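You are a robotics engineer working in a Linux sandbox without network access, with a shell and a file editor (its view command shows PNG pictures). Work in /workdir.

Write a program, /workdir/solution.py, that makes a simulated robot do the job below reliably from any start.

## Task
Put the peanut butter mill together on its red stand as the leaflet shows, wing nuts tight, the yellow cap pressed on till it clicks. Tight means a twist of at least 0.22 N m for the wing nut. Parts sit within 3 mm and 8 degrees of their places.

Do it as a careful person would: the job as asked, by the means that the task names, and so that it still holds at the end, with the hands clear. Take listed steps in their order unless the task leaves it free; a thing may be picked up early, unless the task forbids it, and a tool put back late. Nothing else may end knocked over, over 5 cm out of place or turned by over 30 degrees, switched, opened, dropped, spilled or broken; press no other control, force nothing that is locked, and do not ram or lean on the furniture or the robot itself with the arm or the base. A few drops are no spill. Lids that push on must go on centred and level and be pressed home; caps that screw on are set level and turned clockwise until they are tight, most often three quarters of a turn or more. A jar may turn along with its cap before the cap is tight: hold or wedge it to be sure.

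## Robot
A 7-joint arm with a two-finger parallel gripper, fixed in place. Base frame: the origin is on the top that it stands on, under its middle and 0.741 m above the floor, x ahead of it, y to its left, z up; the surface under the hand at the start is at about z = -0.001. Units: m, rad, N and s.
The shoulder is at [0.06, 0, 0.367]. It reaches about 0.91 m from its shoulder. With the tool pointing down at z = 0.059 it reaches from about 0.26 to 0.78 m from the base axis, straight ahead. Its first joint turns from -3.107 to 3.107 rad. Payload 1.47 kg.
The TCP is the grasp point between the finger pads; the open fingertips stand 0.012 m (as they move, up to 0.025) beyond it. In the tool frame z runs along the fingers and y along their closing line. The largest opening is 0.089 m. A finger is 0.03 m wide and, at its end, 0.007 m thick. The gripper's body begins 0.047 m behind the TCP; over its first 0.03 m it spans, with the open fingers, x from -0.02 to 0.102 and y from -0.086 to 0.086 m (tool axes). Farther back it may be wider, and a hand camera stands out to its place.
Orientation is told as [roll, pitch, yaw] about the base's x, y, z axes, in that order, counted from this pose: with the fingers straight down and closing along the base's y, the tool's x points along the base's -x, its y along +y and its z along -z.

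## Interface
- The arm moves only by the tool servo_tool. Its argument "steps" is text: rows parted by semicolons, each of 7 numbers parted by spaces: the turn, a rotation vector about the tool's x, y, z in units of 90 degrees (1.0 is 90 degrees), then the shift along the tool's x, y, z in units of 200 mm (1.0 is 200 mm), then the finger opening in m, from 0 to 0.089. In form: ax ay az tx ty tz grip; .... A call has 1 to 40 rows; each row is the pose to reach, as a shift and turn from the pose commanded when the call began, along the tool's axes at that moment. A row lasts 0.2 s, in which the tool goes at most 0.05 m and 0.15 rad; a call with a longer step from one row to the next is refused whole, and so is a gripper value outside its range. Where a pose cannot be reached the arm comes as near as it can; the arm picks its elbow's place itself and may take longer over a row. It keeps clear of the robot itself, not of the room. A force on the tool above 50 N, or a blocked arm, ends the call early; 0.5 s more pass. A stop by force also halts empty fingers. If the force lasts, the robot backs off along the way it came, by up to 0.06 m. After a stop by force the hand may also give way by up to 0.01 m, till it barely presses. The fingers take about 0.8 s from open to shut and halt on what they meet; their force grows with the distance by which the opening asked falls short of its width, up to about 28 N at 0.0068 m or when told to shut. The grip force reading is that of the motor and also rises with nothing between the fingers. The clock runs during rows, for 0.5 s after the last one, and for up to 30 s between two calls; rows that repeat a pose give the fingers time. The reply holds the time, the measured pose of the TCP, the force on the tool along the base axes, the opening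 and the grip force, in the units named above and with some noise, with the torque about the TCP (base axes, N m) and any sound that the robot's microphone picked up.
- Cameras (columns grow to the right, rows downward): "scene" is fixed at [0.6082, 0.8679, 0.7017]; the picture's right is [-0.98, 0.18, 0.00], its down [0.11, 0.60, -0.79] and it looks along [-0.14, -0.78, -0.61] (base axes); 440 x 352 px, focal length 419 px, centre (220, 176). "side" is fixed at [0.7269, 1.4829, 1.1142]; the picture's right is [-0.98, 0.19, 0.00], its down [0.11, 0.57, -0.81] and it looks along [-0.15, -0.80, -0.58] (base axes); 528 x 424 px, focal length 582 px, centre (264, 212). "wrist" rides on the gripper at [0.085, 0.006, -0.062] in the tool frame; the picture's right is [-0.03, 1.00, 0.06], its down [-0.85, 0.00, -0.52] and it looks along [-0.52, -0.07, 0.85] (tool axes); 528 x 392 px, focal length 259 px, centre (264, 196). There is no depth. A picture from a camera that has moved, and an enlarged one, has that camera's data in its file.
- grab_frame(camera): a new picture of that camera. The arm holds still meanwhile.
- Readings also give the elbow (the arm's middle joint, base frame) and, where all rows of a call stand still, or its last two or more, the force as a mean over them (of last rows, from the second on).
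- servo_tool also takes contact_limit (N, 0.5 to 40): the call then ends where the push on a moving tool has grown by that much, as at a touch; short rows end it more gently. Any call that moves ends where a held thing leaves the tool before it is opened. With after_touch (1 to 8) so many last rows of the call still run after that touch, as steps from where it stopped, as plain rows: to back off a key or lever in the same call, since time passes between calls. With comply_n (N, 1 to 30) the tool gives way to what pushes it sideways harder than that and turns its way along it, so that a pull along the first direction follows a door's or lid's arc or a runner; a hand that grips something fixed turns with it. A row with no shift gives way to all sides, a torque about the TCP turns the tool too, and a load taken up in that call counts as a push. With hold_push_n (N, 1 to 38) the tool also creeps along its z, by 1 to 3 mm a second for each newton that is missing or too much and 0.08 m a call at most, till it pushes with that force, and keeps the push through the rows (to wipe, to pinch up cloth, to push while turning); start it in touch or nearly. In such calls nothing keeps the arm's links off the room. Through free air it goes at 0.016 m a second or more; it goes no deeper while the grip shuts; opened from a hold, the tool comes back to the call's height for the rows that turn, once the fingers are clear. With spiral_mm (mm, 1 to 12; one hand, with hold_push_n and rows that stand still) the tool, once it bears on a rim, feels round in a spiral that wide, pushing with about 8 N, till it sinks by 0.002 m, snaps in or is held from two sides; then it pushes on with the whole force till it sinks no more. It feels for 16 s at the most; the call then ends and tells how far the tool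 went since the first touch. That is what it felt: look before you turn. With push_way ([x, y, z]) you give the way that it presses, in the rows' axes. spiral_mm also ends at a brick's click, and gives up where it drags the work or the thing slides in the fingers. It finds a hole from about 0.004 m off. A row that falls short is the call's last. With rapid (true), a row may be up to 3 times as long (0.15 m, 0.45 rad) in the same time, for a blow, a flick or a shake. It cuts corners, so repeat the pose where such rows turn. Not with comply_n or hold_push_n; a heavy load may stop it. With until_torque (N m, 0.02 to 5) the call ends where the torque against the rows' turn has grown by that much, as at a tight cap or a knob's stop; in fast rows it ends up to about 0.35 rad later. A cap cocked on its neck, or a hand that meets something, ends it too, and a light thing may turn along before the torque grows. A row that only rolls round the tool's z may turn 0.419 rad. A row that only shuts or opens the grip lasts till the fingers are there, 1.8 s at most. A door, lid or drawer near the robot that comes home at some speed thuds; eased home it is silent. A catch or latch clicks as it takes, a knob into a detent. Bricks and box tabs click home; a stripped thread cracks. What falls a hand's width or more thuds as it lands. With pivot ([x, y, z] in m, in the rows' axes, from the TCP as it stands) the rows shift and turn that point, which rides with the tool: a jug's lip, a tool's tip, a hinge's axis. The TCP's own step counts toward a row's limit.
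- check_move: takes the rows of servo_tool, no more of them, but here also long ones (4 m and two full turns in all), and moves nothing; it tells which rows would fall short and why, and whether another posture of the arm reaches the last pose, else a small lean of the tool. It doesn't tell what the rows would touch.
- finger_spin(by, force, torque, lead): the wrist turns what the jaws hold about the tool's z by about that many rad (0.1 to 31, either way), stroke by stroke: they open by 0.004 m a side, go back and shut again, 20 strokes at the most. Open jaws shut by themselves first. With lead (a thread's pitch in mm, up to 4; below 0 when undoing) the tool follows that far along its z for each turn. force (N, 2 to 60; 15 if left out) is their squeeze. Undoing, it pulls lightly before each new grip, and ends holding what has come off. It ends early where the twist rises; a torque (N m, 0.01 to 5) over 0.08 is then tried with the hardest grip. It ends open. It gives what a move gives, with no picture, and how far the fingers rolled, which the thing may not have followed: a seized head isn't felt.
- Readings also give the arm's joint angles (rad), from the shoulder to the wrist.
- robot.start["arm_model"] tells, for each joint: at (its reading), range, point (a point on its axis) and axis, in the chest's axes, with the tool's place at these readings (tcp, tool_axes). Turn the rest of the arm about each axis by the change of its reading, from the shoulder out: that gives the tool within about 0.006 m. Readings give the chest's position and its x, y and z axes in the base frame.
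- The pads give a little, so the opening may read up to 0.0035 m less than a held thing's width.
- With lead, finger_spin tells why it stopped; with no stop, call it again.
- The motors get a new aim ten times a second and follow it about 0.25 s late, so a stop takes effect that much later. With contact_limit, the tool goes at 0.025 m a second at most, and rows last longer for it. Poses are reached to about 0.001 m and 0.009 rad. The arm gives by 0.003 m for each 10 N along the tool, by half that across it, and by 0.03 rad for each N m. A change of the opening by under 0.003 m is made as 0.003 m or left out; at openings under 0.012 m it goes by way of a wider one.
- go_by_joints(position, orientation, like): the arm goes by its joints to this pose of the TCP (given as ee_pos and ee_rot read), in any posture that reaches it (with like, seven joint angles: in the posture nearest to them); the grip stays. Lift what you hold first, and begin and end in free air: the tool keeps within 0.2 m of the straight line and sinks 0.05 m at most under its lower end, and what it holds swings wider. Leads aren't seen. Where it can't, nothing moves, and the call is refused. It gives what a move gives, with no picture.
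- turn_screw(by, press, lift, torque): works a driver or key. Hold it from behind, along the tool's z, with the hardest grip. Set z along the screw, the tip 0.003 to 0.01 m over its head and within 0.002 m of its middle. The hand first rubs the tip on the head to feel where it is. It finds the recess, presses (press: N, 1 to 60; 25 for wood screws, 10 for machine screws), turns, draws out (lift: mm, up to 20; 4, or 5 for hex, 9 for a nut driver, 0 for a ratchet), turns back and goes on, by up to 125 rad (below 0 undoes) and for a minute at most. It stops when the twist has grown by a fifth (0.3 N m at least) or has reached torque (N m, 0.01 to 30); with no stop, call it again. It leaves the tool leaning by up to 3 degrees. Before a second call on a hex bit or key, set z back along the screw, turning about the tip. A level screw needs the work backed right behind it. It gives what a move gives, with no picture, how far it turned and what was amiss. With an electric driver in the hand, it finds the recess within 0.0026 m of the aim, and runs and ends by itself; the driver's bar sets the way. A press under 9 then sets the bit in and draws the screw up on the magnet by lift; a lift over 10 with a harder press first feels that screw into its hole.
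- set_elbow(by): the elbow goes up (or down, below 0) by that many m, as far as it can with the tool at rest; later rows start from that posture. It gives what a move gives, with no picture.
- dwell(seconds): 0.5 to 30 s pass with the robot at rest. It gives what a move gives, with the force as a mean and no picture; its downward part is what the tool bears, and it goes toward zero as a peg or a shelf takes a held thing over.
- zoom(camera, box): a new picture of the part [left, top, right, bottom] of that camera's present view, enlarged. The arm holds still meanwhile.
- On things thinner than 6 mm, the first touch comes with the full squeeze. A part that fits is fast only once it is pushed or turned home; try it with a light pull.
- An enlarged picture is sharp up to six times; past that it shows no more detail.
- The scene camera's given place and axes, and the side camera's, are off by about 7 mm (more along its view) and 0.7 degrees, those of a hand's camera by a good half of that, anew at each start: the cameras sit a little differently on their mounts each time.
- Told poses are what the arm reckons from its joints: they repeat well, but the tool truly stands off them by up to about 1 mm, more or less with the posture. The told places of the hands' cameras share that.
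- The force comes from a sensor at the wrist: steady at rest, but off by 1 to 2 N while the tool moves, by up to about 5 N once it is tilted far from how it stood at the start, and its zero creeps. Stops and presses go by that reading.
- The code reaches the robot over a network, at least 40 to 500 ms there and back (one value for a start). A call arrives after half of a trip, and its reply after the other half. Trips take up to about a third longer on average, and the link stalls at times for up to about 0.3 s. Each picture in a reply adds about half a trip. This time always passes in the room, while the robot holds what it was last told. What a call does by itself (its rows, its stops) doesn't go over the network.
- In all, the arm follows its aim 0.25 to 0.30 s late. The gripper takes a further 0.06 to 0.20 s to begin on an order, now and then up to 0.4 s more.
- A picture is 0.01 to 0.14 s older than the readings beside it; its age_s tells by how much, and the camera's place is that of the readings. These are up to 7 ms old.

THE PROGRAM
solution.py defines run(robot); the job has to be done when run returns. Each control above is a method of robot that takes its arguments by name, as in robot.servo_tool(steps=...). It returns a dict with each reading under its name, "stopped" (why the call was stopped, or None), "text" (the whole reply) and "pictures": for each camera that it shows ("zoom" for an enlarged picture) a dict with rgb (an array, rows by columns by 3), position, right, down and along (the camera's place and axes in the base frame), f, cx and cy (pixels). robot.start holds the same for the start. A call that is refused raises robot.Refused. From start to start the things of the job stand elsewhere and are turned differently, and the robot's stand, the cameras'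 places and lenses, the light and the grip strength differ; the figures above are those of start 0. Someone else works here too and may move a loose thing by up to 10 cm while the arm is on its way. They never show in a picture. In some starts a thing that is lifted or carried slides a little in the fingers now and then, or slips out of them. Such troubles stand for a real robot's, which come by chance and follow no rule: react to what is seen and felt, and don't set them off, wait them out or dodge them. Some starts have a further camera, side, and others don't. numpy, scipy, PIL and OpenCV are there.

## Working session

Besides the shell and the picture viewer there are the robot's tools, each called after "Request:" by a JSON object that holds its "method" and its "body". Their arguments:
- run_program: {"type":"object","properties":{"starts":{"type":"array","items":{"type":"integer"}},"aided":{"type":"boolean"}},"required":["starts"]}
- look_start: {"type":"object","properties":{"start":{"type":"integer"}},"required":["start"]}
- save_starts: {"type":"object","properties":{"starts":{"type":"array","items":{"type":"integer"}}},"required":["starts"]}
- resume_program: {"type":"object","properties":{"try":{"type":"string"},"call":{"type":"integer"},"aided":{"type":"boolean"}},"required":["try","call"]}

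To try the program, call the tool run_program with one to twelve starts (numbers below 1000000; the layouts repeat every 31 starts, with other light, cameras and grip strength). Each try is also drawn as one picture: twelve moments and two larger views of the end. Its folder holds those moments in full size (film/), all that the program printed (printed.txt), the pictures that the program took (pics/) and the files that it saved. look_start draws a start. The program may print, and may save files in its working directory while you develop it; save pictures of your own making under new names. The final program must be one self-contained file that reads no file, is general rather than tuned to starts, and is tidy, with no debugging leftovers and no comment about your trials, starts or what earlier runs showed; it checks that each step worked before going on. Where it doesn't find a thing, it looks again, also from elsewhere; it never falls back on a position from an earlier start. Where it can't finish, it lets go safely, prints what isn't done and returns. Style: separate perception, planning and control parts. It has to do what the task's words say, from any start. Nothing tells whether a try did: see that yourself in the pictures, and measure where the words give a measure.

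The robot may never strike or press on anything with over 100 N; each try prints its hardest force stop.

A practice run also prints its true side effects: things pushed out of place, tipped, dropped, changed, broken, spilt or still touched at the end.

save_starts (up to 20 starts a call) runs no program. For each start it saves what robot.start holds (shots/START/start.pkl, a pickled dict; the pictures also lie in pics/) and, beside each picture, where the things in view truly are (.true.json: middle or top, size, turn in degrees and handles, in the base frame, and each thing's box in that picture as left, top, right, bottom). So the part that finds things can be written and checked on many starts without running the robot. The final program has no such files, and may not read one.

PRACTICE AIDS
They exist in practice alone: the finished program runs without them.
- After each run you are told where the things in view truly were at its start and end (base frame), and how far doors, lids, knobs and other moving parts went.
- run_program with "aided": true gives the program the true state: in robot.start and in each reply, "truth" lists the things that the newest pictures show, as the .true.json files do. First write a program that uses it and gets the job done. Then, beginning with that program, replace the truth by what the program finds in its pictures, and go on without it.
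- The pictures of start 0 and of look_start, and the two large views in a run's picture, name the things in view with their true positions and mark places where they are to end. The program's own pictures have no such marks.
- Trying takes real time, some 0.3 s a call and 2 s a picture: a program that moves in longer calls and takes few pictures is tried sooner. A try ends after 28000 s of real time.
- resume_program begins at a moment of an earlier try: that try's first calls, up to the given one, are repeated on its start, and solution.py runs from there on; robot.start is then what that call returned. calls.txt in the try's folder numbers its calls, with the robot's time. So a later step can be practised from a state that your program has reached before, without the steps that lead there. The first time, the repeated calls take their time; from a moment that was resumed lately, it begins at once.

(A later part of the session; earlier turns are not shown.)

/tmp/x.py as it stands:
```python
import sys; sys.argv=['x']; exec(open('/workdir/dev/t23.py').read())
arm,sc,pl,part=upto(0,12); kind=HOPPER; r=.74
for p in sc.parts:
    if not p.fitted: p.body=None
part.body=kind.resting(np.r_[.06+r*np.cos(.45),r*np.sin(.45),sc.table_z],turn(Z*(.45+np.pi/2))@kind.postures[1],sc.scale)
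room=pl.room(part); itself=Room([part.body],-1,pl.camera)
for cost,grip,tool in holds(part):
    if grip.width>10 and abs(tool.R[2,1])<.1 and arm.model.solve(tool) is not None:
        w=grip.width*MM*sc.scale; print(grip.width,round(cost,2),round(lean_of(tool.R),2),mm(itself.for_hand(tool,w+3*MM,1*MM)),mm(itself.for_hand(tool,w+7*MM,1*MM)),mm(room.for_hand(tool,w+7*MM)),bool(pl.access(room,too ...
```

```bash
cd /workdir && cat src/64_scout.py
```

```text
class Scout:
    """Takes the camera round the table."""

    def __init__(self, arm, eye):
        self.arm, self.eye = arm, eye
        self.variations = itertools.cycle(((1.0, 1.0, 0.0), (1.3, 0.85, 0.4), (0.6, 1.1, -0.4)))

    def sweep(self, angles):
        """The angles in the order that spares the wrist a long turn."""
        return angles[::-1] if self.arm.joints[6] < 0 else angles

    def pan(self, height):
        """Wide pictures all round the hand's place."""
        place, views = np.r_[self.arm.tool.p[:2], height], []
        for angle in self.sweep((-2.36, -0.79, 0.79, 2.36)):
            pose = Pose(place, leaning(self.arm.model.bearing(place) + angle))
            joints = self.arm.model.solve(pose)
            if joints is not None and self.arm.swing_to(pose, joints):
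                views.append(self.eye.wide())
        return views

    def circle(self, middle, radius, height, angles, room):
        """Stops with the camera looking down from each of some places round the middle."""
        mount, bearing = self.eye.mount, self.arm.model.bearing(middle)
        down = np.arctan2(-mount.R[0, 2], mount.R[2, 2])
        self.arm.grip(FULL_OPENING)
        for angle in self.sweep(angles):
            place = middle + radius * towards(bearing + angle) + height * Z
            for share, lean in ((0.6, down), (0.3, down), (0.6, 0.25), (0.3, 0.25), (0.3, 0.8)):
                axes = leaning(bearing + share * angle, lean)
                pose = Pose(place - axes @ mount.p, axes)
                if room.for_hand(pose, FULL_OPENING) > 0.025 and self.arm.travel(pose, room):
                    yield
                    break

    def fit_stand(self, stand, wides, close_ups, others, table_z=None):
        """Corrects the camera's mount in all these views, and the stand with it."""
        self.eye.correction, table_z = calibrate(wides, stand.pose.p, table_z)
        for view in (*close_ups, *others):
            view.pose = view.told @ self.eye.correction
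        stand = stand.at(Pose(np.r_[stand.pose.p[:2], table_z], stand.pose.R))
        guesses = [replace(stand, scale=scale) for scale in np.arange(0.88, 1.07, 0.02)]
        stand = scan(guesses, close_ups, 0.015, 2 * MM)[0][1]
        return refine(stand, close_ups, reach=3 * MM, x=0.01, y=0.01, yaw=0.1, scale=0.05)

    def touch_bowl(self, stand, room):
        """The height of the bowl's floor, by touch."""
        arm, opening = self.arm, 0.03
        floor = stand.point(0, 0, BOWL_FLOOR) + fingertip(opening) * Z
        bearing = arm.model.bearing(floor)
        pose = Pose(floor, leaning(bearing + wrap(stand.pose.yaw + np.pi / 2 - bearing, np.pi)))
        arm.grip(opening)
        if not (arm.travel(pose.shifted(0.11 * Z), room) and arm.move(pose.shifted(0.015 * Z))):
            raise Setback("the stand is out of reach")
        if arm.feel(pose.shifted(-0.015 * Z), 2.5, 1.5 * MM):
            raise Setback("the stand's bowl is not where it was seen")
        height = arm.tool.p[2] - fingertip(arm.width)
        arm.move(pose.shifted(0.11 * Z))
        return height

    def survey(self):
        """Finds the stand, the leaflet and the parts, and corrects the camera's mount."""
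        pan, stand = [], None
        for height in (0.42, 0.52, 0.33):
            if not stand:
                pan += self.pan(height)
                stand = find_stand(pan, self.arm.tool.p)
        if not stand:
            raise Setback("the red stand is not to be seen")
        behind = stand.pose @ Pose(0.3 * Y)
        room = Room([stand, Body(LEAFLET, behind), Body(WALL, behind), Body(ROBOT_BASE, Pose())],
                    stand.pose.p[2], self.eye.mount)
        wides, quarters, close_ups = [], [], []
        for _ in self.circle(stand.pose.p, 0.2, 0.56, (-2.6, -1.57, -0.52, 0.52, 1.57, 2.6), room):
            wides.append(self.eye.wide())
            quarters += self.eye.quarters()
            close_ups.append(self.eye.close_up(stand.skin[::20], 0.008))
        if len(wides) < 2:
            raise Setback("the camera cannot be taken round the stand")
        stand = self.fit_stand(stand, pan + wides, close_ups, quarters)
        table_z = self.touch_bowl(stand, room) - BOWL_FLOOR * stand.scale * MM
        stand = self.fit_stand(stand, pan + wides, close_ups, quarters, table_z)
        scene = Scene(stand, find_leaflet(pan + wides, stand) or Body(LEAFLET, behind), wides)
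        scene.identify(wides, quarters, stand.pose.p, 0.55, fallen=False)
        return scene

    def comb(self, planner, part, step, place, half, radius, height, angles):
        """Goes round a place twice: to pick out where the part may be in that square, and to look there closely."""
        scene, model, seat = planner.scene, self.arm.model, planner.seat(step)
        middle = model.shoulder + np.clip(model.span(place), 0.3, 0.6) * towards(model.bearing(place))
        lap = partial(self.circle, np.r_[middle[:2], scene.table_z], radius, height, angles, planner.room())
        wides, quarters, close_ups, seat_views = [], [], [], []
        for _ in lap():
            wides.append(self.eye.wide())
            quarters += self.eye.quarters()
        scene.review(quarters)
        group = next(group for group in GROUPS if part.kind in group.kinds)
        suspects = list(itertools.islice(scene.suspects(group, wides, place, half), 3))
        for _ in lap():
            close_ups += [self.eye.close_up(suspect, seat.radius + group.reach) for suspect in suspects]
            if any(norm((lost - seat.middle)[:2]) < 0.07 for lost in part.lost_at):
                seat_views.append(self.eye.close_up(np.vstack([seat.skin, seat.skin + step.rise * Z]), 0.02))
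        scene.spot_threaded(part, seat, step.rise * seat.scale, seat_views)
        scene.identify(wides, close_ups + quarters, place, half, fallen=True)
        if not part.body:
            scene.spot_on_mill(part, quarters)

    def search(self, planner, part, step):
        """Looks for a missing part: round the place where it was lost, then all over the table."""
        rounds = [(place, 0.25, 0.1, 0.4, (-2.1, 0, 2.1)) for place in part.lost_at[-1:]]
        rounds += [(planner.scene.stand.pose.p, 0.65, 0.25, 0.5, (-2.7, -1.8, -0.9, 0, 0.9, 1.8, 2.7))]
        wider, higher, further = next(self.variations)
        for place, half, radius, height, angles in rounds:
            self.comb(planner, part, step, place, half, wider * radius, higher * height, np.add(angles, further))
            if part.body:
                return
        part.doubted_at.clear()
        raise Setback(f"the {part.kind.name} is not to be seen")
```

```bash
cd /workdir && cat src/30_view.py src/62_eye.py; ls dev; ls runs/039_start209/pics | head -100 | tr '\n' ' '
```

```text
# =============================================================================
# Perception: pictures, and fitting shapes to their edges
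# =============================================================================

TONES = np.log(np.arange(256, dtype=np.float32) + 40)


class View:
    """A picture with the pose of its camera, and the hand as it stood then."""

    def __init__(self, picture, correction=Pose(), hand=None):
        axes = np.column_stack([picture[k] for k in ("right", "down", "along")])
        self.told = Pose(np.array(picture["position"], float), turn(turn_vector(axes)))
        self.pose = self.told @ correction
        self.rgb = np.ascontiguousarray(picture["rgb"])
        self.f = float(picture["f"])
        self.centre = np.array([picture["cx"], picture["cy"]]) - 0.5
        self.size = np.array(self.rgb.shape[1::-1])
        self.hand = hand

    def project(self, points):
        local = self.pose.local(points)
        return local[..., :2] / np.maximum(local[..., 2:], 1e-4) * self.f + self.centre

    def rays(self, pixels):
        flat = (np.asarray(pixels, float) - self.centre) / self.f
        return np.concatenate([flat, np.ones_like(flat[..., :1])], -1) @ self.pose.R.T

    def on_level(self, pixels, z):
        rays = self.rays(pixels)
        return self.pose.p + rays * (z - self.pose.p[2]) / np.minimum(rays[..., 2:], -1e-3)

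    def shows(self, pixels, margin=2):
        return ((pixels >= margin) & (pixels <= self.size - 1 - margin)).all(-1)

    def open_pixels(self, bodies=()):
        """A mask of the pixels that the hand and these bodies leave free."""
        mask = np.ones(self.size[::-1], np.uint8)
        for body in (self.hand, *bodies):
            for piece in body.shape.pieces:
                points = body.pose.apply(piece.skin * body.scale)
                points = points[self.pose.local(points)[:, 2] > 0.015]
                if len(points):
                    hull = cv2.convexHull(self.project(points).astype(np.int32))
                    cv2.fillConvexPoly(mask, hull, 0)
                    cv2.polylines(mask, [hull], True, 0, int(5 * MM / self.pixel_size(points.mean(0))) + 2)
        return mask

    def pixel_size(self, point):
        return max(self.pose.local(point)[2], 0.02) / self.f

    @lru_cache(maxsize=16)
    def smooth(self, sigma):
        """The blurred picture, with its dark tones spread out."""
        return cv2.GaussianBlur(cv2.LUT(self.rgb, TONES), (0, 0), sigma)

    @lru_cache(maxsize=28)
    def grain(self, sigma):
        """Per pixel the doubled angle of its edge, as a vector up to 1 long for a clear edge."""
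        gx, gy = (cv2.Sobel(self.smooth(sigma), cv2.CV_32F, *d, scale=0.125) for d in ((1, 0), (0, 1)))
        xx, yy, xy = (cv2.transform(product, np.ones((1, 3))) for product in (gx * gx, gy * gy, gx * gy))
        floor = 5 * float(np.median((xx + yy)[::3, ::3])) + 1e-6
        return cv2.merge([part / (xx + yy + floor) for part in (xx - yy, 2 * xy)]), floor


def sample(image, pixels):
    """The image's values at these pixels."""
    flat = pixels.reshape(-1, 2).astype(np.float32)
    grid = np.resize(flat, (len(flat) // 1024 + 1, 1024, 2))
    values = cv2.remap(image, grid, None, cv2.INTER_LINEAR, borderMode=cv2.BORDER_REPLICATE)
    return values.reshape(-1, *image.shape[2:])[:len(flat)].reshape(pixels.shape[:-1] + image.shape[2:])


@dataclass
class Outline:
    """The edge points of a body that a view shows; share is what others leave of them."""
    points: np.ndarray
    pixels: np.ndarray
    normals: np.ndarray
    weights: np.ndarray
    share: float

    def doubled(self):
        nx, ny = self.normals.T
        return np.c_[nx * nx - ny * ny, 2 * nx * ny]


def outline(body, view, others=()):
    eye = view.pose.p
    points, tangents = body.edges(eye)
    weights = norm(np.cross(tangents, unit(points - eye)))
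    own = ~body.hides(points, eye) & (weights > 0.15)
    points, tangents, weights = points[own], tangents[own], weights[own]
    pixels = view.project(points)
    seen = view.shows(pixels)
    for other in (*others, view.hand):
        if other is not None and seen.any() and other.may_hide(body, eye):
            seen[seen] = ~other.hides(points[seen], eye)
    along = unit(view.project(points + tangents * 0.1 * MM) - pixels)[seen]
    return Outline(points[seen], pixels[seen], along[:, ::-1] * [1, -1], weights[seen],
                   weights[seen].sum() / max(weights.sum(), 1e-9))


def support(body, views, others=(), sigma=1.0):
    """How well the pictures' edges bear out the body (up to 1), and how much of it is in view."""
    total = weight = share = 0.0
    for view in views:
        line = outline(body, view, others)
        share += line.share / len(views)
        if len(line.points):
            steps = np.array([-1.0, 0.0, 1.0])[:, None, None] * line.normals
            agreement = (sample(view.grain(sigma)[0], line.pixels + steps) * line.doubled()).sum(-1)
            total += agreement.max(0) @ line.weights
            weight += line.weights.sum()
    return total / (weight + 3), share


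def best_scored(pairs):
    """The (score, body) pair with the highest score."""
    return max(pairs, key=lambda pair: pair[0])


def colour(body, views, others=()):
    """The body's lightness against its surroundings, and its warmth (red over blue)."""
    found = []
    for view in views:
        points = body.skin
        seen = view.shows(view.project(points))
        for other in (body, view.hand, *others):
            seen &= ~other.hides(points, view.pose.p)
        if seen.sum() > 5:
            around = body.middle + 2 * body.radius * towards(circle(24))
            own, ground = (np.median(sample(view.smooth(0.5), view.project(p)), 0)
                           for p in (0.85 * points[seen] + 0.15 * body.middle, around))
            found.append((own[:2].mean() - ground[:2].mean(), own[0] - own[2]))
    return np.mean(found, 0) if found else np.zeros(2)


def edge_offsets(view, line, reach):
    """For each outline point: how far off (pixels) the nearest clear edge is, and how clear."""
    sigma = 0.8 if reach < 5 else 1.5
    steps = np.arange(-np.ceil(reach) - 1.5, np.ceil(reach) + 1.75, 0.5)
    across = line.pixels[:, None] + steps[None, :, None] * line.normals[:, None]
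    along = (line.normals[:, ::-1] * [1, -1])[:, None]
    tones = sum(sample(view.smooth(sigma), across + k * along) for k in (-1.5, 0, 1.5)) / 3
    slope = norm(tones[:, 2:] - tones[:, :-2])
    before, here, after = slope[:, :-2], slope[:, 1:-1], slope[:, 2:]
    clear = here ** 2 / (here ** 2 + view.grain(sigma)[1])
    merit = np.where((here >= before) & (here >= after),
                     clear * here ** 0.3 * np.exp(-(steps[2:-2] / reach) ** 2), 0)
    pick = np.arange(len(merit)), merit.argmax(1)
    bend = np.maximum(2 * here[pick] - before[pick] - after[pick], 1e-9)
    offsets = steps[2:-2][pick[1]] + np.clip(0.25 * (after[pick] - before[pick]) / bend, -0.5, 0.5)
    return offsets, np.where(merit[pick] > 0, clear[pick], 0)


FREEDOMS = ("x", "y", "z", "roll", "pitch", "yaw", "scale")


def refine(body, views, others=(), reach=2 * MM, axes=np.eye(3), **spreads):
    """Fits a body to the edges near its outline.

    The keywords name what may change (FREEDOMS, along and about the given axes) and
    by how much it is expected to.
    """
    free = [FREEDOMS.index(name) for name in spreads]
    prior = 1 / np.array(list(spreads.values())) ** 2
    moved = np.zeros(len(free))
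    for narrowing in (1, 1, 0.6, 0.4, 0.2, 0, 0):
        matrix, vector, middle = np.diag(prior), -prior * moved, body.middle
        for view in views:
            line = outline(body, view, others)
            if len(line.points) < 5:
                continue
            pixels = np.clip(narrowing * reach / view.pixel_size(middle), 1.5, 25)
            offsets, clear = edge_offsets(view, line, pixels)
            local = view.pose.local(line.points)
            inward = -(line.normals * local[:, :2]).sum(1) / local[:, 2]
            pull = np.c_[line.normals, inward] @ view.pose.R.T * (view.f / local[:, 2:])
            lever = line.points - middle
            rates = np.c_[pull @ axes, np.cross(lever, pull) @ axes, (lever * pull).sum(1)][:, free]
            weights = 0.3 * line.weights * clear / (1 + (offsets / (0.4 * pixels)) ** 2)
            matrix = matrix + rates.T @ (weights[:, None] * rates)
            vector = vector + rates.T @ (weights * offsets)
        step = np.zeros(7)
        step[free] = np.linalg.solve(matrix, vector)
        moved += step[free]
        pose = body.pose.turned(axes @ step[3:6], middle)
        pose = pose.shifted(axes @ step[:3] + step[6] * (pose.p - middle))
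        body = Body(body.shape, pose, body.scale * (1 + step[6]))
    return body


def scan(bodies, views, reach, grain, others=(), plane=(X, Y), keep=1):
    """Slides each body over a plane and gives the best-fitting (score, body) pairs.

    The grain is the coarseness of the search, as a length.
    """
    steps = np.arange(-reach, reach + grain / 4, grain / 2)
    shifts = (steps[:, None, None] * plane[0] + steps[None, :, None] * plane[1]).reshape(-1, 3)
    shifts = shifts[norm(shifts) <= reach]
    middle, layers = bodies[0].middle, []
    for view in views:
        wanted = 0.6 * grain / view.pixel_size(middle)
        sigma = min((1.0, 1.5, 2.2, 3.3, 5.0), key=lambda s: abs(np.log(s / wanted)))
        stride = max(1, int(sigma))
        half = int(1.3 * reach / view.pixel_size(middle) / stride) + 2
        padded = np.pad(view.grain(sigma)[0][::stride, ::stride], ((half,) * 2, (half,) * 2, (0, 0)))
        layers.append((view, stride, half, padded))
    found = []
    for body in bodies:
        total, weight = np.zeros(len(shifts)), 3.0
        for view, stride, half, padded in layers:
            line = outline(body, view, others)
            if len(line.points) < 5:
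                continue
            cells = np.round(line.pixels / stride).astype(int)
            cells = np.minimum(cells, (view.size - 1) // stride)
            (u0, v0), (u1, v1) = cells.min(0), cells.max(0) + 1
            pattern = np.zeros((v1 - v0, u1 - u0, 2), np.float32)
            np.add.at(pattern, (cells[:, 1] - v0, cells[:, 0] - u0),
                      line.doubled() * line.weights[:, None])
            scores = cv2.matchTemplate(padded[v0:v1 + 2 * half, u0:u1 + 2 * half], pattern,
                                       cv2.TM_CCORR)
            anchor = line.points.mean(0)
            total += sample(scores, (view.project(anchor + shifts) - view.project(anchor)) / stride + half)
            weight += line.weights.sum()
        best = total.argmax()
        found.append((total[best] / weight, body.at(body.pose.shifted(shifts[best]))))
    return sorted(found, key=lambda pair: -pair[0])[:keep]


class Eye:
    """The wrist camera."""

    def __init__(self, robot, arm):
        self.robot, self.arm = robot, arm
        self.lens = View(robot.start["pictures"]["wrist"])
        self.told_mount = arm.tool.inverse() @ self.lens.told
        self.correction = Pose()

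    @property
    def mount(self):
        return self.told_mount @ self.correction

    def enlarge(self, corner, size):
        box = [int(round(n)) for n in (*corner, *(corner + size))]
        return self.robot.zoom(camera="wrist", box=box)["pictures"]["zoom"]

    def view(self, picture):
        view = View(picture, self.correction)
        view.hand = Body(finger_shape(round(self.arm.width / MM)), view.told @ self.told_mount.inverse())
        return view

    def wide(self):
        return self.view(self.robot.grab_frame(camera="wrist")["pictures"]["wrist"])

    def quarters(self):
        size = 0.55 * self.lens.size
        return [self.view(self.enlarge((self.lens.size - size) * corner, size))
                for corner in itertools.product((0, 1), repeat=2)]

    def close_up(self, points, margin):
        """An enlarged picture that holds these points, with a margin (a length) round them."""
        local = (self.arm.tool @ self.mount).local(np.atleast_2d(points))
        scale = self.lens.f / np.maximum(local[:, 2:], 0.02)
        low, high = ((local[:, :2] - margin) * scale).min(0), ((local[:, :2] + margin) * scale).max(0)
        finest = max(1 / 6, 0.16 * MM * scale.mean())
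        size = self.lens.size * np.clip(((high - low) / self.lens.size).max(), finest, 1)
        corner = np.clip(self.lens.centre + (low + high - size) / 2, 0, self.lens.size - size)
        return self.view(self.enlarge(corner, size))


build.sh
cal.py
ck.py
e1.py
e10.py
e11.py
e12.py
e13.py
e14.py
e15.py
e16.py
e17.py
e18.py
e19.py
e2.py
e20.py
e3.py
e4.py
e5.py
e6.py
e7.py
e8.py
e9.py
ed.py
ends.py
gaps.sh
harness.py
held_all.pkl
ih.py
lib0.py
meas.py
meas2.py
mont.py
n.sh
nutlog.py
o.sh
off.py
plot.py
res.sh
rv.py
slips.py
stands.pkl
summ.py
sv.py
t1.py
t10.py
t11.py
t12.py
t13.py
t14.py
t15.py
t16.py
t17.py
t18.py
t19.py
t2.py
t20.py
t21.py
t22.py
t23.py
t24.py
t25.py
t26.py
t27.py
t28.py
t29.py
t3.py
t30.py
t31.py
t32.py
t33.py
t34.py
t35.py
t36.py
t37.py
t38.py
t39.py
t4.py
t40.py
t41.py
t42.py
t5.py
t6.py
t7.py
t8.py
t9.py
trace.py
truth.pkl
w.sh
000_scene.json 000_scene.png 000_side.json 000_side.png 000_wrist.json 000_wrist.png 002_wrist.json 002_wrist.png 004_wrist.json 004_wrist.png 007_wrist.json 007_wrist.png 010_wrist.json 010_wrist.png 012_wrist.json 012_wrist.png 013_zoom.json 013_zoom.png 014_zoom.json 014_zoom.png 015_zoom.json 015_zoom.png 016_zoom.json 016_zoom.png 018_zoom.json 018_zoom.png 020_wrist.json 020_wrist.png 021_zoom.json 021_zoom.png 022_zoom.json 022_zoom.png 023_zoom.json 023_zoom.png 024_zoom.json 024_zoom.png 025_zoom.json 025_zoom.png 028_wrist.json 028_wrist.png 029_zoom.json 029_zoom.png 030_zoom.json 030_zoom.png 031_zoom.json 031_zoom.png 032_zoom.json 032_zoom.png 033_zoom.json 033_zoom.png 035_wrist.json 035_wrist.png 036_zoom.json 036_zoom.png 037_zoom.json 037_zoom.png 038_zoom.json 038_zoom.png 040_zoom.json 040_zoom.png 041_zoom.json 041_zoom.png 043_wrist.json 043_wrist.png 044_zoom.json 044_zoom.png 045_zoom.json 045_zoom.png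 046_zoom.json 046_zoom.png 047_zoom.json 047_zoom.png 048_zoom.json 048_zoom.png 051_wrist.json 051_wrist.png 052_zoom.json 052_zoom.png 053_zoom.json 053_zoom.png 054_zoom.json 054_zoom.png 055_zoom.json 055_zoom.png 056_zoom.json 056_zoom.png 067_wrist.json 067_wrist.png 068_zoom.json 068_zoom.png 069_zoom.json 069_zoom.png 070_zoom.json 070_zoom.png 071_zoom.json 071_zoom.png 074_wrist.json 074_wrist.png 075_zoom.json 075_zoom.png 
```

```bash
cd /workdir && cat src/20_shapes.py src/70_job.py; cat runs/039_start209/pics/00[45]_*.json
```

```text
# =============================================================================
# The shapes of the things (mm, at full size; z up from each one's foot)
# =============================================================================

STUD_X, BOWL_FLOOR = 72.3, 66.0
ON_EDGE = Pose(R=turn(X * np.pi / 2))
SIDEWAYS = Pose(R=np.column_stack([Y, Z, X]))


def stand_shape():
    solids = [box(-83, 83, -60.5, 60.5, 0, 10, step=4), cone(32, 10, 59, 25, sharp=(0, 0), step=30),
              cone(57, 59, 96, sharp=(0, 1)), cone(52, 66, 96, hole=True),
              cone(10.4, 65, 66, 11.4, hole=True), cone(10.4, 35, 67, hole=True, sharp=(0, 0)),
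              box(-14.5, 14.5, -59, -42, 66, 99, hole=True, sharp=False),
              prism([(-86, 49), (-53, 60), (-54, 65.5), (-87, 53)], -15, 15, SIDEWAYS, sharp=False)]
    for side in (-1, 1):
        stud = (side * STUD_X, 0)
        solids += [box(*sorted((side * 54, side * 84.3)), -11, 11, 68, 80, step=4),
                   cone(4, 80, 135, at=stud, sharp=(0, 0)), cone(4, 135, 136, 3, at=stud, sharp=(0, 1)),
                   prism([(-86, 50), (-54, 61), (-58, 78.5), (-90.5, 67.5)],
                         *sorted((side * 14.5, side * 18)), SIDEWAYS, step=3)]
        solids += [cone(6, 10, 15, at=(side * 68.3, y), sharp=(0, 0), step=9) for y in (-45.6, 45.6)]
    return Shape(*solids)


def nut_shape():
    wing = np.array([(7.5, 2), (12.3, 3.8), (18.6, 12.6), (18.6, 20.3), (14.3, 21.6), (7.5, 9.6)])
    return Shape(cone(8.5, 0, 10.8, step=1), prism(wing, -2, 2, ON_EDGE, step=1),
                 prism(wing[::-1] * [-1, 1], -2, 2, ON_EDGE, step=1), cone(4.4, 0, 10.8, hole=True))


def upper_shape():
    solids = [cone(46, 0, 8.9), cone(26, 8.9, 25.4), cone(21.85, 0, 25.4, hole=True)]
    for side in (-1, 1):
        eye = (side * STUD_X, 0)
        solids += [box(*sorted((side * 44, side * 66)), -8.5, 8.5, 0.3, 8.4),
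                   cone(11.9, 0, 8.9, at=eye), cone(4.55, -1, 8.9, at=eye, hole=True)]
    return Shape(*solids)


def worm_shape(phase):
    return Shape(cone(10.5, 0, 66), *coil(2.7, 13.5, 4.5, 38.8, 2.5, phase), cone(6.7, 0, 66, hole=True))


def bore(radius, top):
    """A round hole with a bevel at its top."""
    return cone(radius, -1, top + 1, hole=True), cone(radius, top - 1, top, radius + 1.05, hole=True)


def hex_bore(top):
    return hexagon(12.7, -1, top, hole=True, step=0.8)


def rests(*tilts, roll=0):
    """The axes of a thing that is rolled about its own axis and then tilted about x (degrees)."""
    return tuple(turn(X * np.radians(tilt)) @ turn(Z * np.radians(roll)) for tilt in tilts)


@dataclass(frozen=True, eq=False)
class Kind:
    """A kind of loose thing.

    It looks the same after a turn by period about its axis (0 if round). It may rest
    in any of the postures, the usual one first. Its lightness and warmth, as colour()
    gives them, lie within the given bounds. If it has side looks, it looks like one of those
    shapes while it lies on its side.
    """
    name: str
    shape: Shape
    period: float
    postures: tuple
    count: int = 1
    lightness: tuple = (-9, 9)
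    warmth: tuple = (-9, 9)
    side_looks: tuple = ()

    def resting(self, place, rotation, scale):
        """This thing with its middle over a place on a level surface."""
        body = Body(self.shape, Pose(R=rotation), scale)
        return body.at(body.pose.shifted(place - body.ground))


STAND = stand_shape()
LEAFLET = Shape(prism([(-95, 0), (96, 0), (53, 265.5)], -210, 210, SIDEWAYS, step=8))
WALL = Shape(box(-1000, 1000, 110, 130, 0, 1000, step=30))
CAMERA_POST = np.array([-90, 165, 0]) * MM
ROBOT_BASE = Shape(box(-138, 137, -130, 218, 64, 100, step=6), cone(120, -10, 64, step=30),
                   cone(66, 100, 112, at=(60, 0), step=30), cone(55, 112, 300, at=(60, 0), step=30))

HEX = np.pi / 3
BUSH = Kind("brass bush", Shape(cone(10, 0, 21.7), cone(16, 21.7, 30.7), *bore(6.2, 30.7)),
            0, rests(0, 74.5, 180), warmth=(0.3, 9))
RING = Kind("white ring", Shape(cone(16, 0, 8), *bore(6.55, 8)), 0, rests(0, 90),
            lightness=(-0.2, 9), warmth=(-9, 0.35))
SPINDLE = Kind("spindle", Shape(cone(5.9, 0, 36), cone(11.7, 36, 41), hexagon(12, 41, 144.2, step=2.5),
                                cone(4.5, 144.2, 158.8, sharp=(0, 1)), cone(4.5, 158.8, 160.4, 2.9, sharp=(0, 1))),
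               HEX, rests(93))
BLOCK = Kind("spindle block", Shape(box(-37.5, 37.5, -37.5, 37.5, 0, 41, step=3)), np.pi / 2, rests(0))
PLATE = Kind("toothed plate", Shape(cone(42, 0, 8.7), cone(14, 8.7, 21.2), hex_bore(21.2)), HEX, rests(0, 180))
WORM = Kind("feed worm", Shape(cone(10.5, 0, 66, sharp=(0, 1)), cone(16, 4, 38, sharp=(0, 0), step=40),
                               hex_bore(66)), HEX, rests(0, 93), side_looks=tuple(map(worm_shape, circle(10))))
SPACER = Kind("black spacer", Shape(cone(9, 0, 17.9), *bore(4.5, 17.9)), 0, rests(0, 90), 2,
              lightness=(-9, -0.3), warmth=(-0.05, 9))
UPPER = Kind("upper plate", upper_shape(), np.pi, rests(0, 180))
SPRING = Kind("blue spring", Shape(cone(6.7, 0, 1.6, 7.85, sharp=(0, 0), step=9), cone(7.85, 1.6, 14.7, sharp=(1, 0)),
                                   cone(7.85, 14.7, 15.7, 7.3, sharp=(0, 1)), cone(5.55, -1, 15.7, hole=True)),
              0, rests(0, 90), 2, warmth=(-9, -0.1))
NUT = Kind("wing nut", nut_shape(), np.pi, rests(90, 0, 121) + rests(90, roll=19) + rests(90, roll=-19), 2,
           warmth=(-0.1, 0.6))
HOPPER = Kind("hopper", Shape(cone(21.3, 0, 11), cone(26.5, 11, 14.1), cone(21.3, 14, 16, sharp=(0, 0)),
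                              cone(21.3, 16, 47, 50, sharp=(0, 0)), cone(50, 47, 59),
                              cone(18.3, -1, 17, hole=True, sharp=(0, 0)), cone(18.3, 16.3, 47.5, 47.5, hole=True),
                              cone(47.5, 47.5, 59, hole=True, sharp=(0, 1))), 0, rests(0, 58.6, 180))
CRANK = Kind("crank", Shape(cone(12.5, 0, 20), hex_bore(20), box(9, 110, -7.3, 7.3, 0, 7, step=2.5),
                            cone(11, 7, 53, 12.3, at=(103, 0), sharp=(0, 1), step=2.5),
                            cone(12.3, 53, 60, 5, at=(103, 0), sharp=(0, 0), step=9)),
             2 * np.pi, rests(0, 90, -90))
CAP = Kind("yellow cap", Shape(cone(11.45, 0, 13), cone(11.45, 13, 16, 8.5, sharp=(0, 1)),
                               cone(5, 0, 12.5, hole=True)),
           0, rests(0, 90, 180), lightness=(-0.2, 9), warmth=(0.3, 9))
KINDS = (UPPER, HOPPER, PLATE, BLOCK, SPINDLE, CRANK, WORM, BUSH, RING, NUT, CAP, SPACER, SPRING)


# =============================================================================
# The job
# =============================================================================

ATTEMPTS = 15


class Job:
    """Works through the leaflet's steps."""

    def __init__(self, robot):
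        self.arm = Arm(robot)
        self.eye = Eye(robot, self.arm)
        self.scout = Scout(self.arm, self.eye)
        self.hand, self.chosen = None, {}

    def prepare(self):
        self.scene = self.scout.survey()
        self.planner = Planner(self.arm.model, self.scene, self.eye.mount)
        self.hand = Hand(self.arm, self.eye, self.planner)
        self.fitter = Fitter(self.hand)

    def shift(self, part):
        """Moves a part to a better place or posture on the table; tells whether there was one."""
        plan = self.hand.approach(part, lambda: self.planner.to_table(part))
        if plan:
            self.hand.take(part, plan)
            self.hand.set_down()
        return plan is not None

    def place(self, part, step):
        """Brings a part to the step's seat, by way of the table if it needs another grip."""
        hand, planner = self.hand, self.planner
        if not part.body:
            self.scout.search(planner, part, step)
            if part.fitted:
                return
        for _ in range(6):
            if plan := hand.approach(part, lambda: planner.to_seat(part, step)):
                hand.take(part, plan)
                self.fitter.insert(step)
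                return
            if not any(self.shift(other) for other in (part, *planner.neighbours(part))):
                break
        self.scene.forget(part)
        raise Setback(f"there is no way to take the {part.kind.name}")

    def do(self, step):
        """Does what is left of a step; once begun, it keeps to the same one of two like parts."""
        if step not in self.chosen:
            self.chosen[step] = min(self.scene.of_kind(step.kind), key=lambda part: (part.fitted, not part.body))
        part = self.chosen[step]
        if not part.fitted:
            self.place(part, step)
        if step.kind is NUT:
            self.fitter.tighten(part)
        if step.kind is CAP:
            self.fitter.press(part)

    def withdraw(self):
        """Leaves the hand empty and well clear of everything."""
        self.hand.recover()
        self.arm.move(self.arm.aim.shifted(0.1 * Z))
        self.arm.grip(FULL_OPENING)

    def persist(self, action, *arguments):
        """Tries an action until it works; tells whether it did."""
        for attempt in range(ATTEMPTS):
            try:
                if attempt and self.hand:
                    self.hand.recover()
                action(*arguments)
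                return True
            except Setback as setback:
                print(f"Setback: {setback}.")
        return False


def run(robot):
    job, left = Job(robot), list(STEPS)
    if job.persist(job.prepare):
        while left and job.persist(job.do, left[0]):
            left.pop(0)
        job.persist(job.withdraw)
    print("Not done: " + ", ".join(step.kind.name for step in left) if left else "The mill is put together.")
{"position": [-0.0789, 0.5647, 0.486], "right": [0.5309, 0.8461, -0.0465], "down": [0.7352, -0.4327, 0.5218], "along": [0.4214, -0.3112, -0.8518], "f": 266.2, "cx": 264.0, "cy": 196.0, "age_s": 0.044}
```

```bash
cd /workdir && cat dev/off.py dev/sv.py dev/ck.py dev/e13.py dev/res.sh; head -70 runs/039_start209/calls.txt | tr '\n' ';'
```

```text
import glob,pickle,sys,time,os
for _f in sorted(glob.glob('/workdir/src/*.py')): exec(compile(open(_f).read(),_f,'exec'))
sys.path.insert(0,'/workdir/dev'); from mont import mont
np.set_printoptions(precision=2,suppress=True,linewidth=220)
def mm(v): return np.round(np.asarray(v)*1000,1)
def rundir(r): return r if os.path.isdir(str(r)) else glob.glob('/workdir/runs/%03d_*'%int(r))[0]
def load(run):
    out=[]
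    with open(rundir(run)+'/rec.pkl','rb') as f:
        while True:
            try: n,kw,r=pickle.load(f)
            except EOFError: break
            if isinstance(r,dict):
                for p in r['pictures'].values(): p['rgb']=cv2.imdecode(p['rgb'],1)
            out.append((n,kw,r))
    return out
class Replay:
    class Refused(Exception): pass
    def __init__(s,rec): s.rec=rec; s.start=rec[0][2]; s.n=0
    def __getattr__(s,name):
        def call(**kw):
            s.n+=1; n,k,r=s.rec[s.n]
            assert n==name,(s.n,n,name)
            if isinstance(r,str): raise s.Refused(r)
            return r
        return call
def draw(bodies,v,zoom=2,crop=True,others=(),size=500,pad=10):
    im=cv2.resize(v.rgb[...,::-1],None,fx=zoom,fy=zoom,interpolation=cv2.INTER_CUBIC); allp=[]
    for b in bodies:
        l=outline(b,v,[o for o in [*bodies,*others] if o is not b]); Q=(l.pixels+.5)*zoom-.5; allp.append((v.project(b.skin)+.5)*zoom)
        for p in Q: cv2.circle(im,tuple(int(x) for x in np.round(p*16)),12,(0,255,0),-1,cv2.LINE_AA,4)
    if crop:
        Q=np.vstack(allp); c=(Q.min(0)+Q.max(0))/2; h=min(2000,(Q.max(0)-Q.min(0)).max()/2+pad)
        im=cv2.resize(cv2.getRectSubPix(im,(int(2*h),int(2*h)),tuple(map(float,np.clip(c,0,np.array(im.shape[1::-1])-1)))),(size,size))
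    return im
exec(open('/workdir/dev/off.py').read())
def survey_data(d):
    rec=load(d); rb=Replay(rec); arm=Arm(rb); eye=Eye(rb,arm); groups=[]
    for n,k,r in rec[1:]:
        if n=='grab_frame': groups.append([eye.view(r['pictures']['wrist'])])
        if n=='zoom': groups[-1].append(eye.view(r['pictures']['zoom']))
    pan=[g[0] for g in groups if len(g)==1]; ring=[g for g in groups if len(g)==6]; leaf=[g for g in groups if len(g)==2]
    return arm,eye,pan,ring,leaf,pickle.load(open(d+'/truth.pkl','rb')),sum(groups,[])
def calibrated(d):
    arm,eye,pan,ring,leaf,T,allv=survey_data(d)
    cp,cR,tz,sp,sR,sc=pickle.load(open(d+'/cal.pkl','rb')); eye.correction=Pose(cp,cR)
    for v in allv: v.pose=v.told@eye.correction
    return arm,eye,pan,ring,leaf,T,Body(STAND,Pose(sp,sR),sc)
NAMES={'brass bush':BUSH,'white thrust ring':RING,'mill spindle':SPINDLE,'toothed grinding plate':PLATE,'feed worm':WORM,'red upper plate':UPPER,'black spacer':SPACER,'blue spring':SPRING,'steel hopper':HOPPER,'mill crank':CRANK,'wing nut':NUT,'yellow end cap':CAP,'spindle block':BLOCK}
import base64, zlib
def dumps(scene, arm, eye, **extra):
    B = lambda b: b and (b.pose.p, b.pose.R, b.scale)
    return dict(stand=B(scene.stand), leaflet=B(scene.fixed[1]), corners=scene.corners, parts=[(B(p.body), p.fitted) for p in scene.parts],
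                corr=(eye.correction.p, eye.correction.R), mount=(eye.told_mount.p, eye.told_mount.R), lens=(eye.lens.f, eye.lens.centre, eye.lens.size),
                aim=(arm.aim.p, arm.aim.R), opening=arm.opening, model={k: (v.p, v.R) if isinstance(v, Pose) else v for k, v in vars(arm.model).items()}, **extra)
def checkpoint(robot, name, scene, arm, eye, **extra):
    robot.dwell(seconds=0.5)
    pickle.dump(dumps(scene, arm, eye, call=robot.n, **extra), open(f'ck_{name}.pkl', 'wb')); P('CK', name, robot.n)
def restore_scene(c):
    B = lambda s, b: b and Body(s, Pose(b[0], b[1]), b[2])
    global find_table_edge
    keep = find_table_edge; find_table_edge = lambda *a: c['corners']
    scene = Scene(B(STAND, c['stand']), B(LEAFLET, c['leaflet']), None); find_table_edge = keep
    for p, (b, f) in zip(scene.parts, c['parts']): p.body, p.fitted = B(p.kind.shape, b), f
    model = ArmModel.__new__(ArmModel); vars(model).update(c['model']); model.tool = Pose(*model.tool)
    return scene, model, Pose(*c['mount']) @ Pose(*c['corr'])
def restore(robot, c):
    scene, model, _ = restore_scene(c)
    arm = Arm.__new__(Arm); arm.robot, arm.model, arm.opening, arm.aim = robot, model, c['opening'], Pose(*c['aim']); arm.has_clicked = False; arm.read(robot.start)
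    eye = Eye.__new__(Eye); eye.robot, eye.arm, eye.told_mount, eye.correction = robot, arm, Pose(*c['mount']), Pose(*c['corr'])
    eye.lens = View.__new__(View); eye.lens.f, eye.lens.centre, eye.lens.size = c['lens']
    robot.n = c['call']
    return scene, arm, eye
NAMES = {'brass bush':BUSH,'white thrust ring':RING,'mill spindle':SPINDLE,'toothed grinding plate':PLATE,'feed worm':WORM,'red upper plate':UPPER,'black spacer':SPACER,'blue spring':SPRING,'steel hopper':HOPPER,'mill crank':CRANK,'wing nut':NUT,'yellow end cap':CAP,'spindle block':BLOCK}
def true_of(robot, kind, near):
    tt = [t for t in robot.truth or () if NAMES.get(t['name']) is kind]
    if not tt: return None
    t = min(tt, key=lambda t: norm(t['centre'] - near))
    return f"d{mm(t['centre'] - near)} yaw {t['yaw']} tilt {t['tilt']}"
def draw(bodies,v,zoom=2,crop=True,others=(),size=500,pad=10):
    im=cv2.resize(v.rgb[...,::-1],None,fx=zoom,fy=zoom,interpolation=cv2.INTER_CUBIC); allp=[]
    for b in bodies:
        l=outline(b,v,[o for o in [*bodies,*others] if o is not b]); Q=(l.pixels+.5)*zoom-.5; allp.append((v.project(b.skin)+.5)*zoom)
        for p in Q: cv2.circle(im,tuple(int(x) for x in np.round(p*16)),12,(0,255,0),-1,cv2.LINE_AA,4)
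    if crop:
        Q=np.vstack(allp); c=(Q.min(0)+Q.max(0))/2; h=min(2000,(Q.max(0)-Q.min(0)).max()/2+pad)
        im=cv2.resize(cv2.getRectSubPix(im,(int(2*h),int(2*h)),tuple(map(float,np.clip(c,0,np.array(im.shape[1::-1])-1)))),(size,size))
    return im

def shot(robot, name, bodies, view, others=()):
    cv2.imwrite(f'o_{robot.n:04d}_{name.replace(" ", "_")}.jpg', draw(bodies, view, 1, False, others))
def pdiff(a, b, axes=np.eye(3)): return f'{mm((b.p - a.p) @ axes)} {np.round(np.degrees(turn_vector(b.R @ a.R.T) @ axes), 1)}'
def spy(robot, job):
    import builtins
    global print
    print = lambda *a, **k: builtins.print(*a, **k) if 'file' in k else (P('PRINT', *a), builtins.print(f'[{robot.n}]', *a))
    def wrap_(cls, name, after=None, before=None):
        f = getattr(cls, name) if cls else globals()[name]
        def g(*a, **k):
            s = before(*a, **k) if before else None
            r = f(*a, **k)
            if after:
                try: after(r, s, *a, **k)
                except Exception: P('SPYERR', traceback.format_exc()[-300:])
            return r
        setattr(cls, name, g) if cls else globals().__setitem__(name, g)
    def ck(name):
        pickle.dump(dumps(job.scene, job.arm, job.eye, call=robot.n, k=name), open(f'ck_{name}.pkl', 'wb'))
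    def b_do(s, step):
        k = STEPS.index(step); P('=====', k, step.kind.name, 'call', robot.n)
        if not os.path.exists(f'ck_{k}.pkl'): robot.dwell(seconds=0.5); ck(k)
    wrap_(Job, 'do', before=b_do)
    def a_refit(r, b0, s, part, view, **k):
        b = part.body or b0; P('refit', r, pdiff(b0.pose, b.pose), np.round(support(b, [view], s.bodies(part)), 2), true_of(robot, part.kind, b.middle))
        if not r: shot(robot, 'refit', [b], view)
    wrap_(Scene, 'refit', a_refit, lambda s, part, view, **k: part.body)
    def desc(t):
        f = lambda a: 'l%.2f y%d c%.1f' % (np.arctan2(a.path[0].R[2, 0], -a.path[0].R[2, 2]), np.degrees(wrap(heading(a.path[0].R[:, 1]) + np.pi / 2 - job.arm.model.bearing(a.path[0].p))), a.cost)
        return f'[{f(t.source)} > {f(t.target)} ={t.cost:.1f}] w{t.grip.width}'
    wrap_(Hand, 'take', before=lambda s, part, plan: P('take', desc(plan)))
    def a_held(r, _, body, view, others, *more):
        b = r or body; P('inhand', bool(r), pdiff(body.pose, b.pose, level_axes(view.hand.pose)), np.round(support(b, [view], others), 2), true_of(robot, job.hand.part.kind, b.middle)); shot(robot, 'held', [b], view, others)
        pickle.dump((robot.n, job.hand.part.kind.name, body.pose.p, body.pose.R, body.scale), open('held.pkl', 'ab'))
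    wrap_(None, 'locate_held', a_held)
    def a_host(r, _, host, view, others):
        b = host.at(host.pose.shifted(r)); P('host', mm(r @ level_axes(view.hand.pose)), np.round(support(b, [view], others), 2)); shot(robot, 'host', [b], view, others)
    wrap_(None, 'locate_host', a_host)
    wrap_(Fitter, 'lower', lambda r, _, s, step, seat: P('gap', mm(r), mm(s.hand.held.pose.p - seat.p)[:2], true_of(robot, s.hand.part.kind, s.hand.held.middle)))
    def a_seated(r, _, s, part, seat, views):
        b = part.body or seat; P('seated', part.fitted, pdiff(seat.pose, b.pose), np.round(support(b, views, s.bodies(part)), 2), true_of(robot, part.kind, seat.middle)); shot(robot, 'after', [b], views[0], s.bodies(part))
    wrap_(Scene, 'spot_seated', a_seated)
    def report(*a, **k):
        for p in job.scene.parts if hasattr(job, 'scene') else ():
            if not p.body: P('MISSING', p.kind.name)
    def a_search(r, _, s, planner, part, *more): P('found', mm(part.body.middle), np.degrees(part.body.pose.tilt), true_of(robot, part.kind, part.body.middle)); report()
    wrap_(Scout, 'search', a_search, lambda *a: P('SEARCH'))
    wrap_(Job, 'prepare', lambda *a: (report(), P('scale', job.scene.scale, 'stand', mm(job.scene.stand.pose.p), np.degrees(job.scene.stand.pose.yaw))))
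def main(robot):
    global Job
    if 'CK' in globals():
        job = Job.__new__(Job); job.scene, job.arm, job.eye = restore(robot, CK); job.scout = Scout(job.arm, job.eye); job.chosen = {}; job.hand = None
        job.scout.survey = lambda: job.scene
        keep = Job.persist; Job.persist = lambda s, action, *a: bool(a) and STEPS.index(a[0]) < CK['k'] or keep(s, action, *a)
    else: job = Job(robot)
    spy(robot, job); cls = Job; Job = lambda robot: job
    try: final_run(robot)
    finally:
        pickle.dump(dumps(job.scene, job.arm, job.eye, call=robot.n), open('ck_end.pkl', 'wb'))
#!/bin/bash
# res.sh runs/NNN_x/ck_name.pkl dev/x.py : build with an embedded checkpoint CK
cd /workdir
python3 -c "
import base64,pickle,sys
b=open('$1','rb').read(); print('CK = pickle.loads(base64.b64decode(%r))'%base64.b64encode(b)); print('call',pickle.loads(b)['call'],file=sys.stderr)" > /tmp/ck_embed.py
shift; dev/build.sh dev/ck.py /tmp/ck_embed.py "$@"
1 1.9 s go_by_joints;2 2.1 s grab_frame;3 5.0 s go_by_joints;4 5.2 s grab_frame;5 8.0 s go_by_joints;6 8.2 s grab_frame;7 11.0 s go_by_joints;8 11.2 s grab_frame;9 14.6 s go_by_joints;10 14.8 s grab_frame;11 15.1 s zoom;12 15.4 s zoom;13 15.7 s zoom;14 16.0 s zoom;15 16.3 s zoom;16 18.5 s go_by_joints;17 18.6 s grab_frame;18 19.0 s zoom;19 19.3 s zoom;20 19.6 s zoom;21 19.9 s zoom;22 20.1 s zoom;23 22.0 s go_by_joints;24 22.2 s grab_frame;25 22.4 s zoom;26 22.8 s zoom;27 23.1 s zoom;28 23.4 s zoom;29 23.7 s zoom;30 26.1 s go_by_joints;31 26.3 s grab_frame;32 26.6 s zoom;33 26.9 s zoom;34 27.2 s zoom;35 27.5 s zoom;36 27.8 s zoom;37 30.3 s go_by_joints;38 30.5 s grab_frame;39 30.8 s zoom;40 31.1 s zoom;41 31.4 s zoom;42 31.7 s zoom;43 32.0 s zoom;44 34.1 s go_by_joints;45 34.3 s grab_frame;46 34.6 s zoom;47 34.9 s zoom;48 35.2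 s zoom;49 35.5 s zoom;50 35.8 s zoom;51 39.3 s servo_tool;52 43.3 s go_by_joints;53 44.9 s servo_tool;54 48.0 s servo_tool;55 49.6 s servo_tool;56 75.5 s servo_tool;57 77.8 s go_by_joints;58 78.0 s grab_frame;59 78.3 s zoom;60 78.6 s zoom;61 78.9 s zoom;62 79.2 s zoom;63 81.4 s go_by_joints;64 81.6 s grab_frame;65 81.9 s zoom;66 82.2 s zoom;67 82.5 s zoom;68 82.8 s zoom;69 84.7 s go_by_joints;70 84.8 s grab_frame;
```

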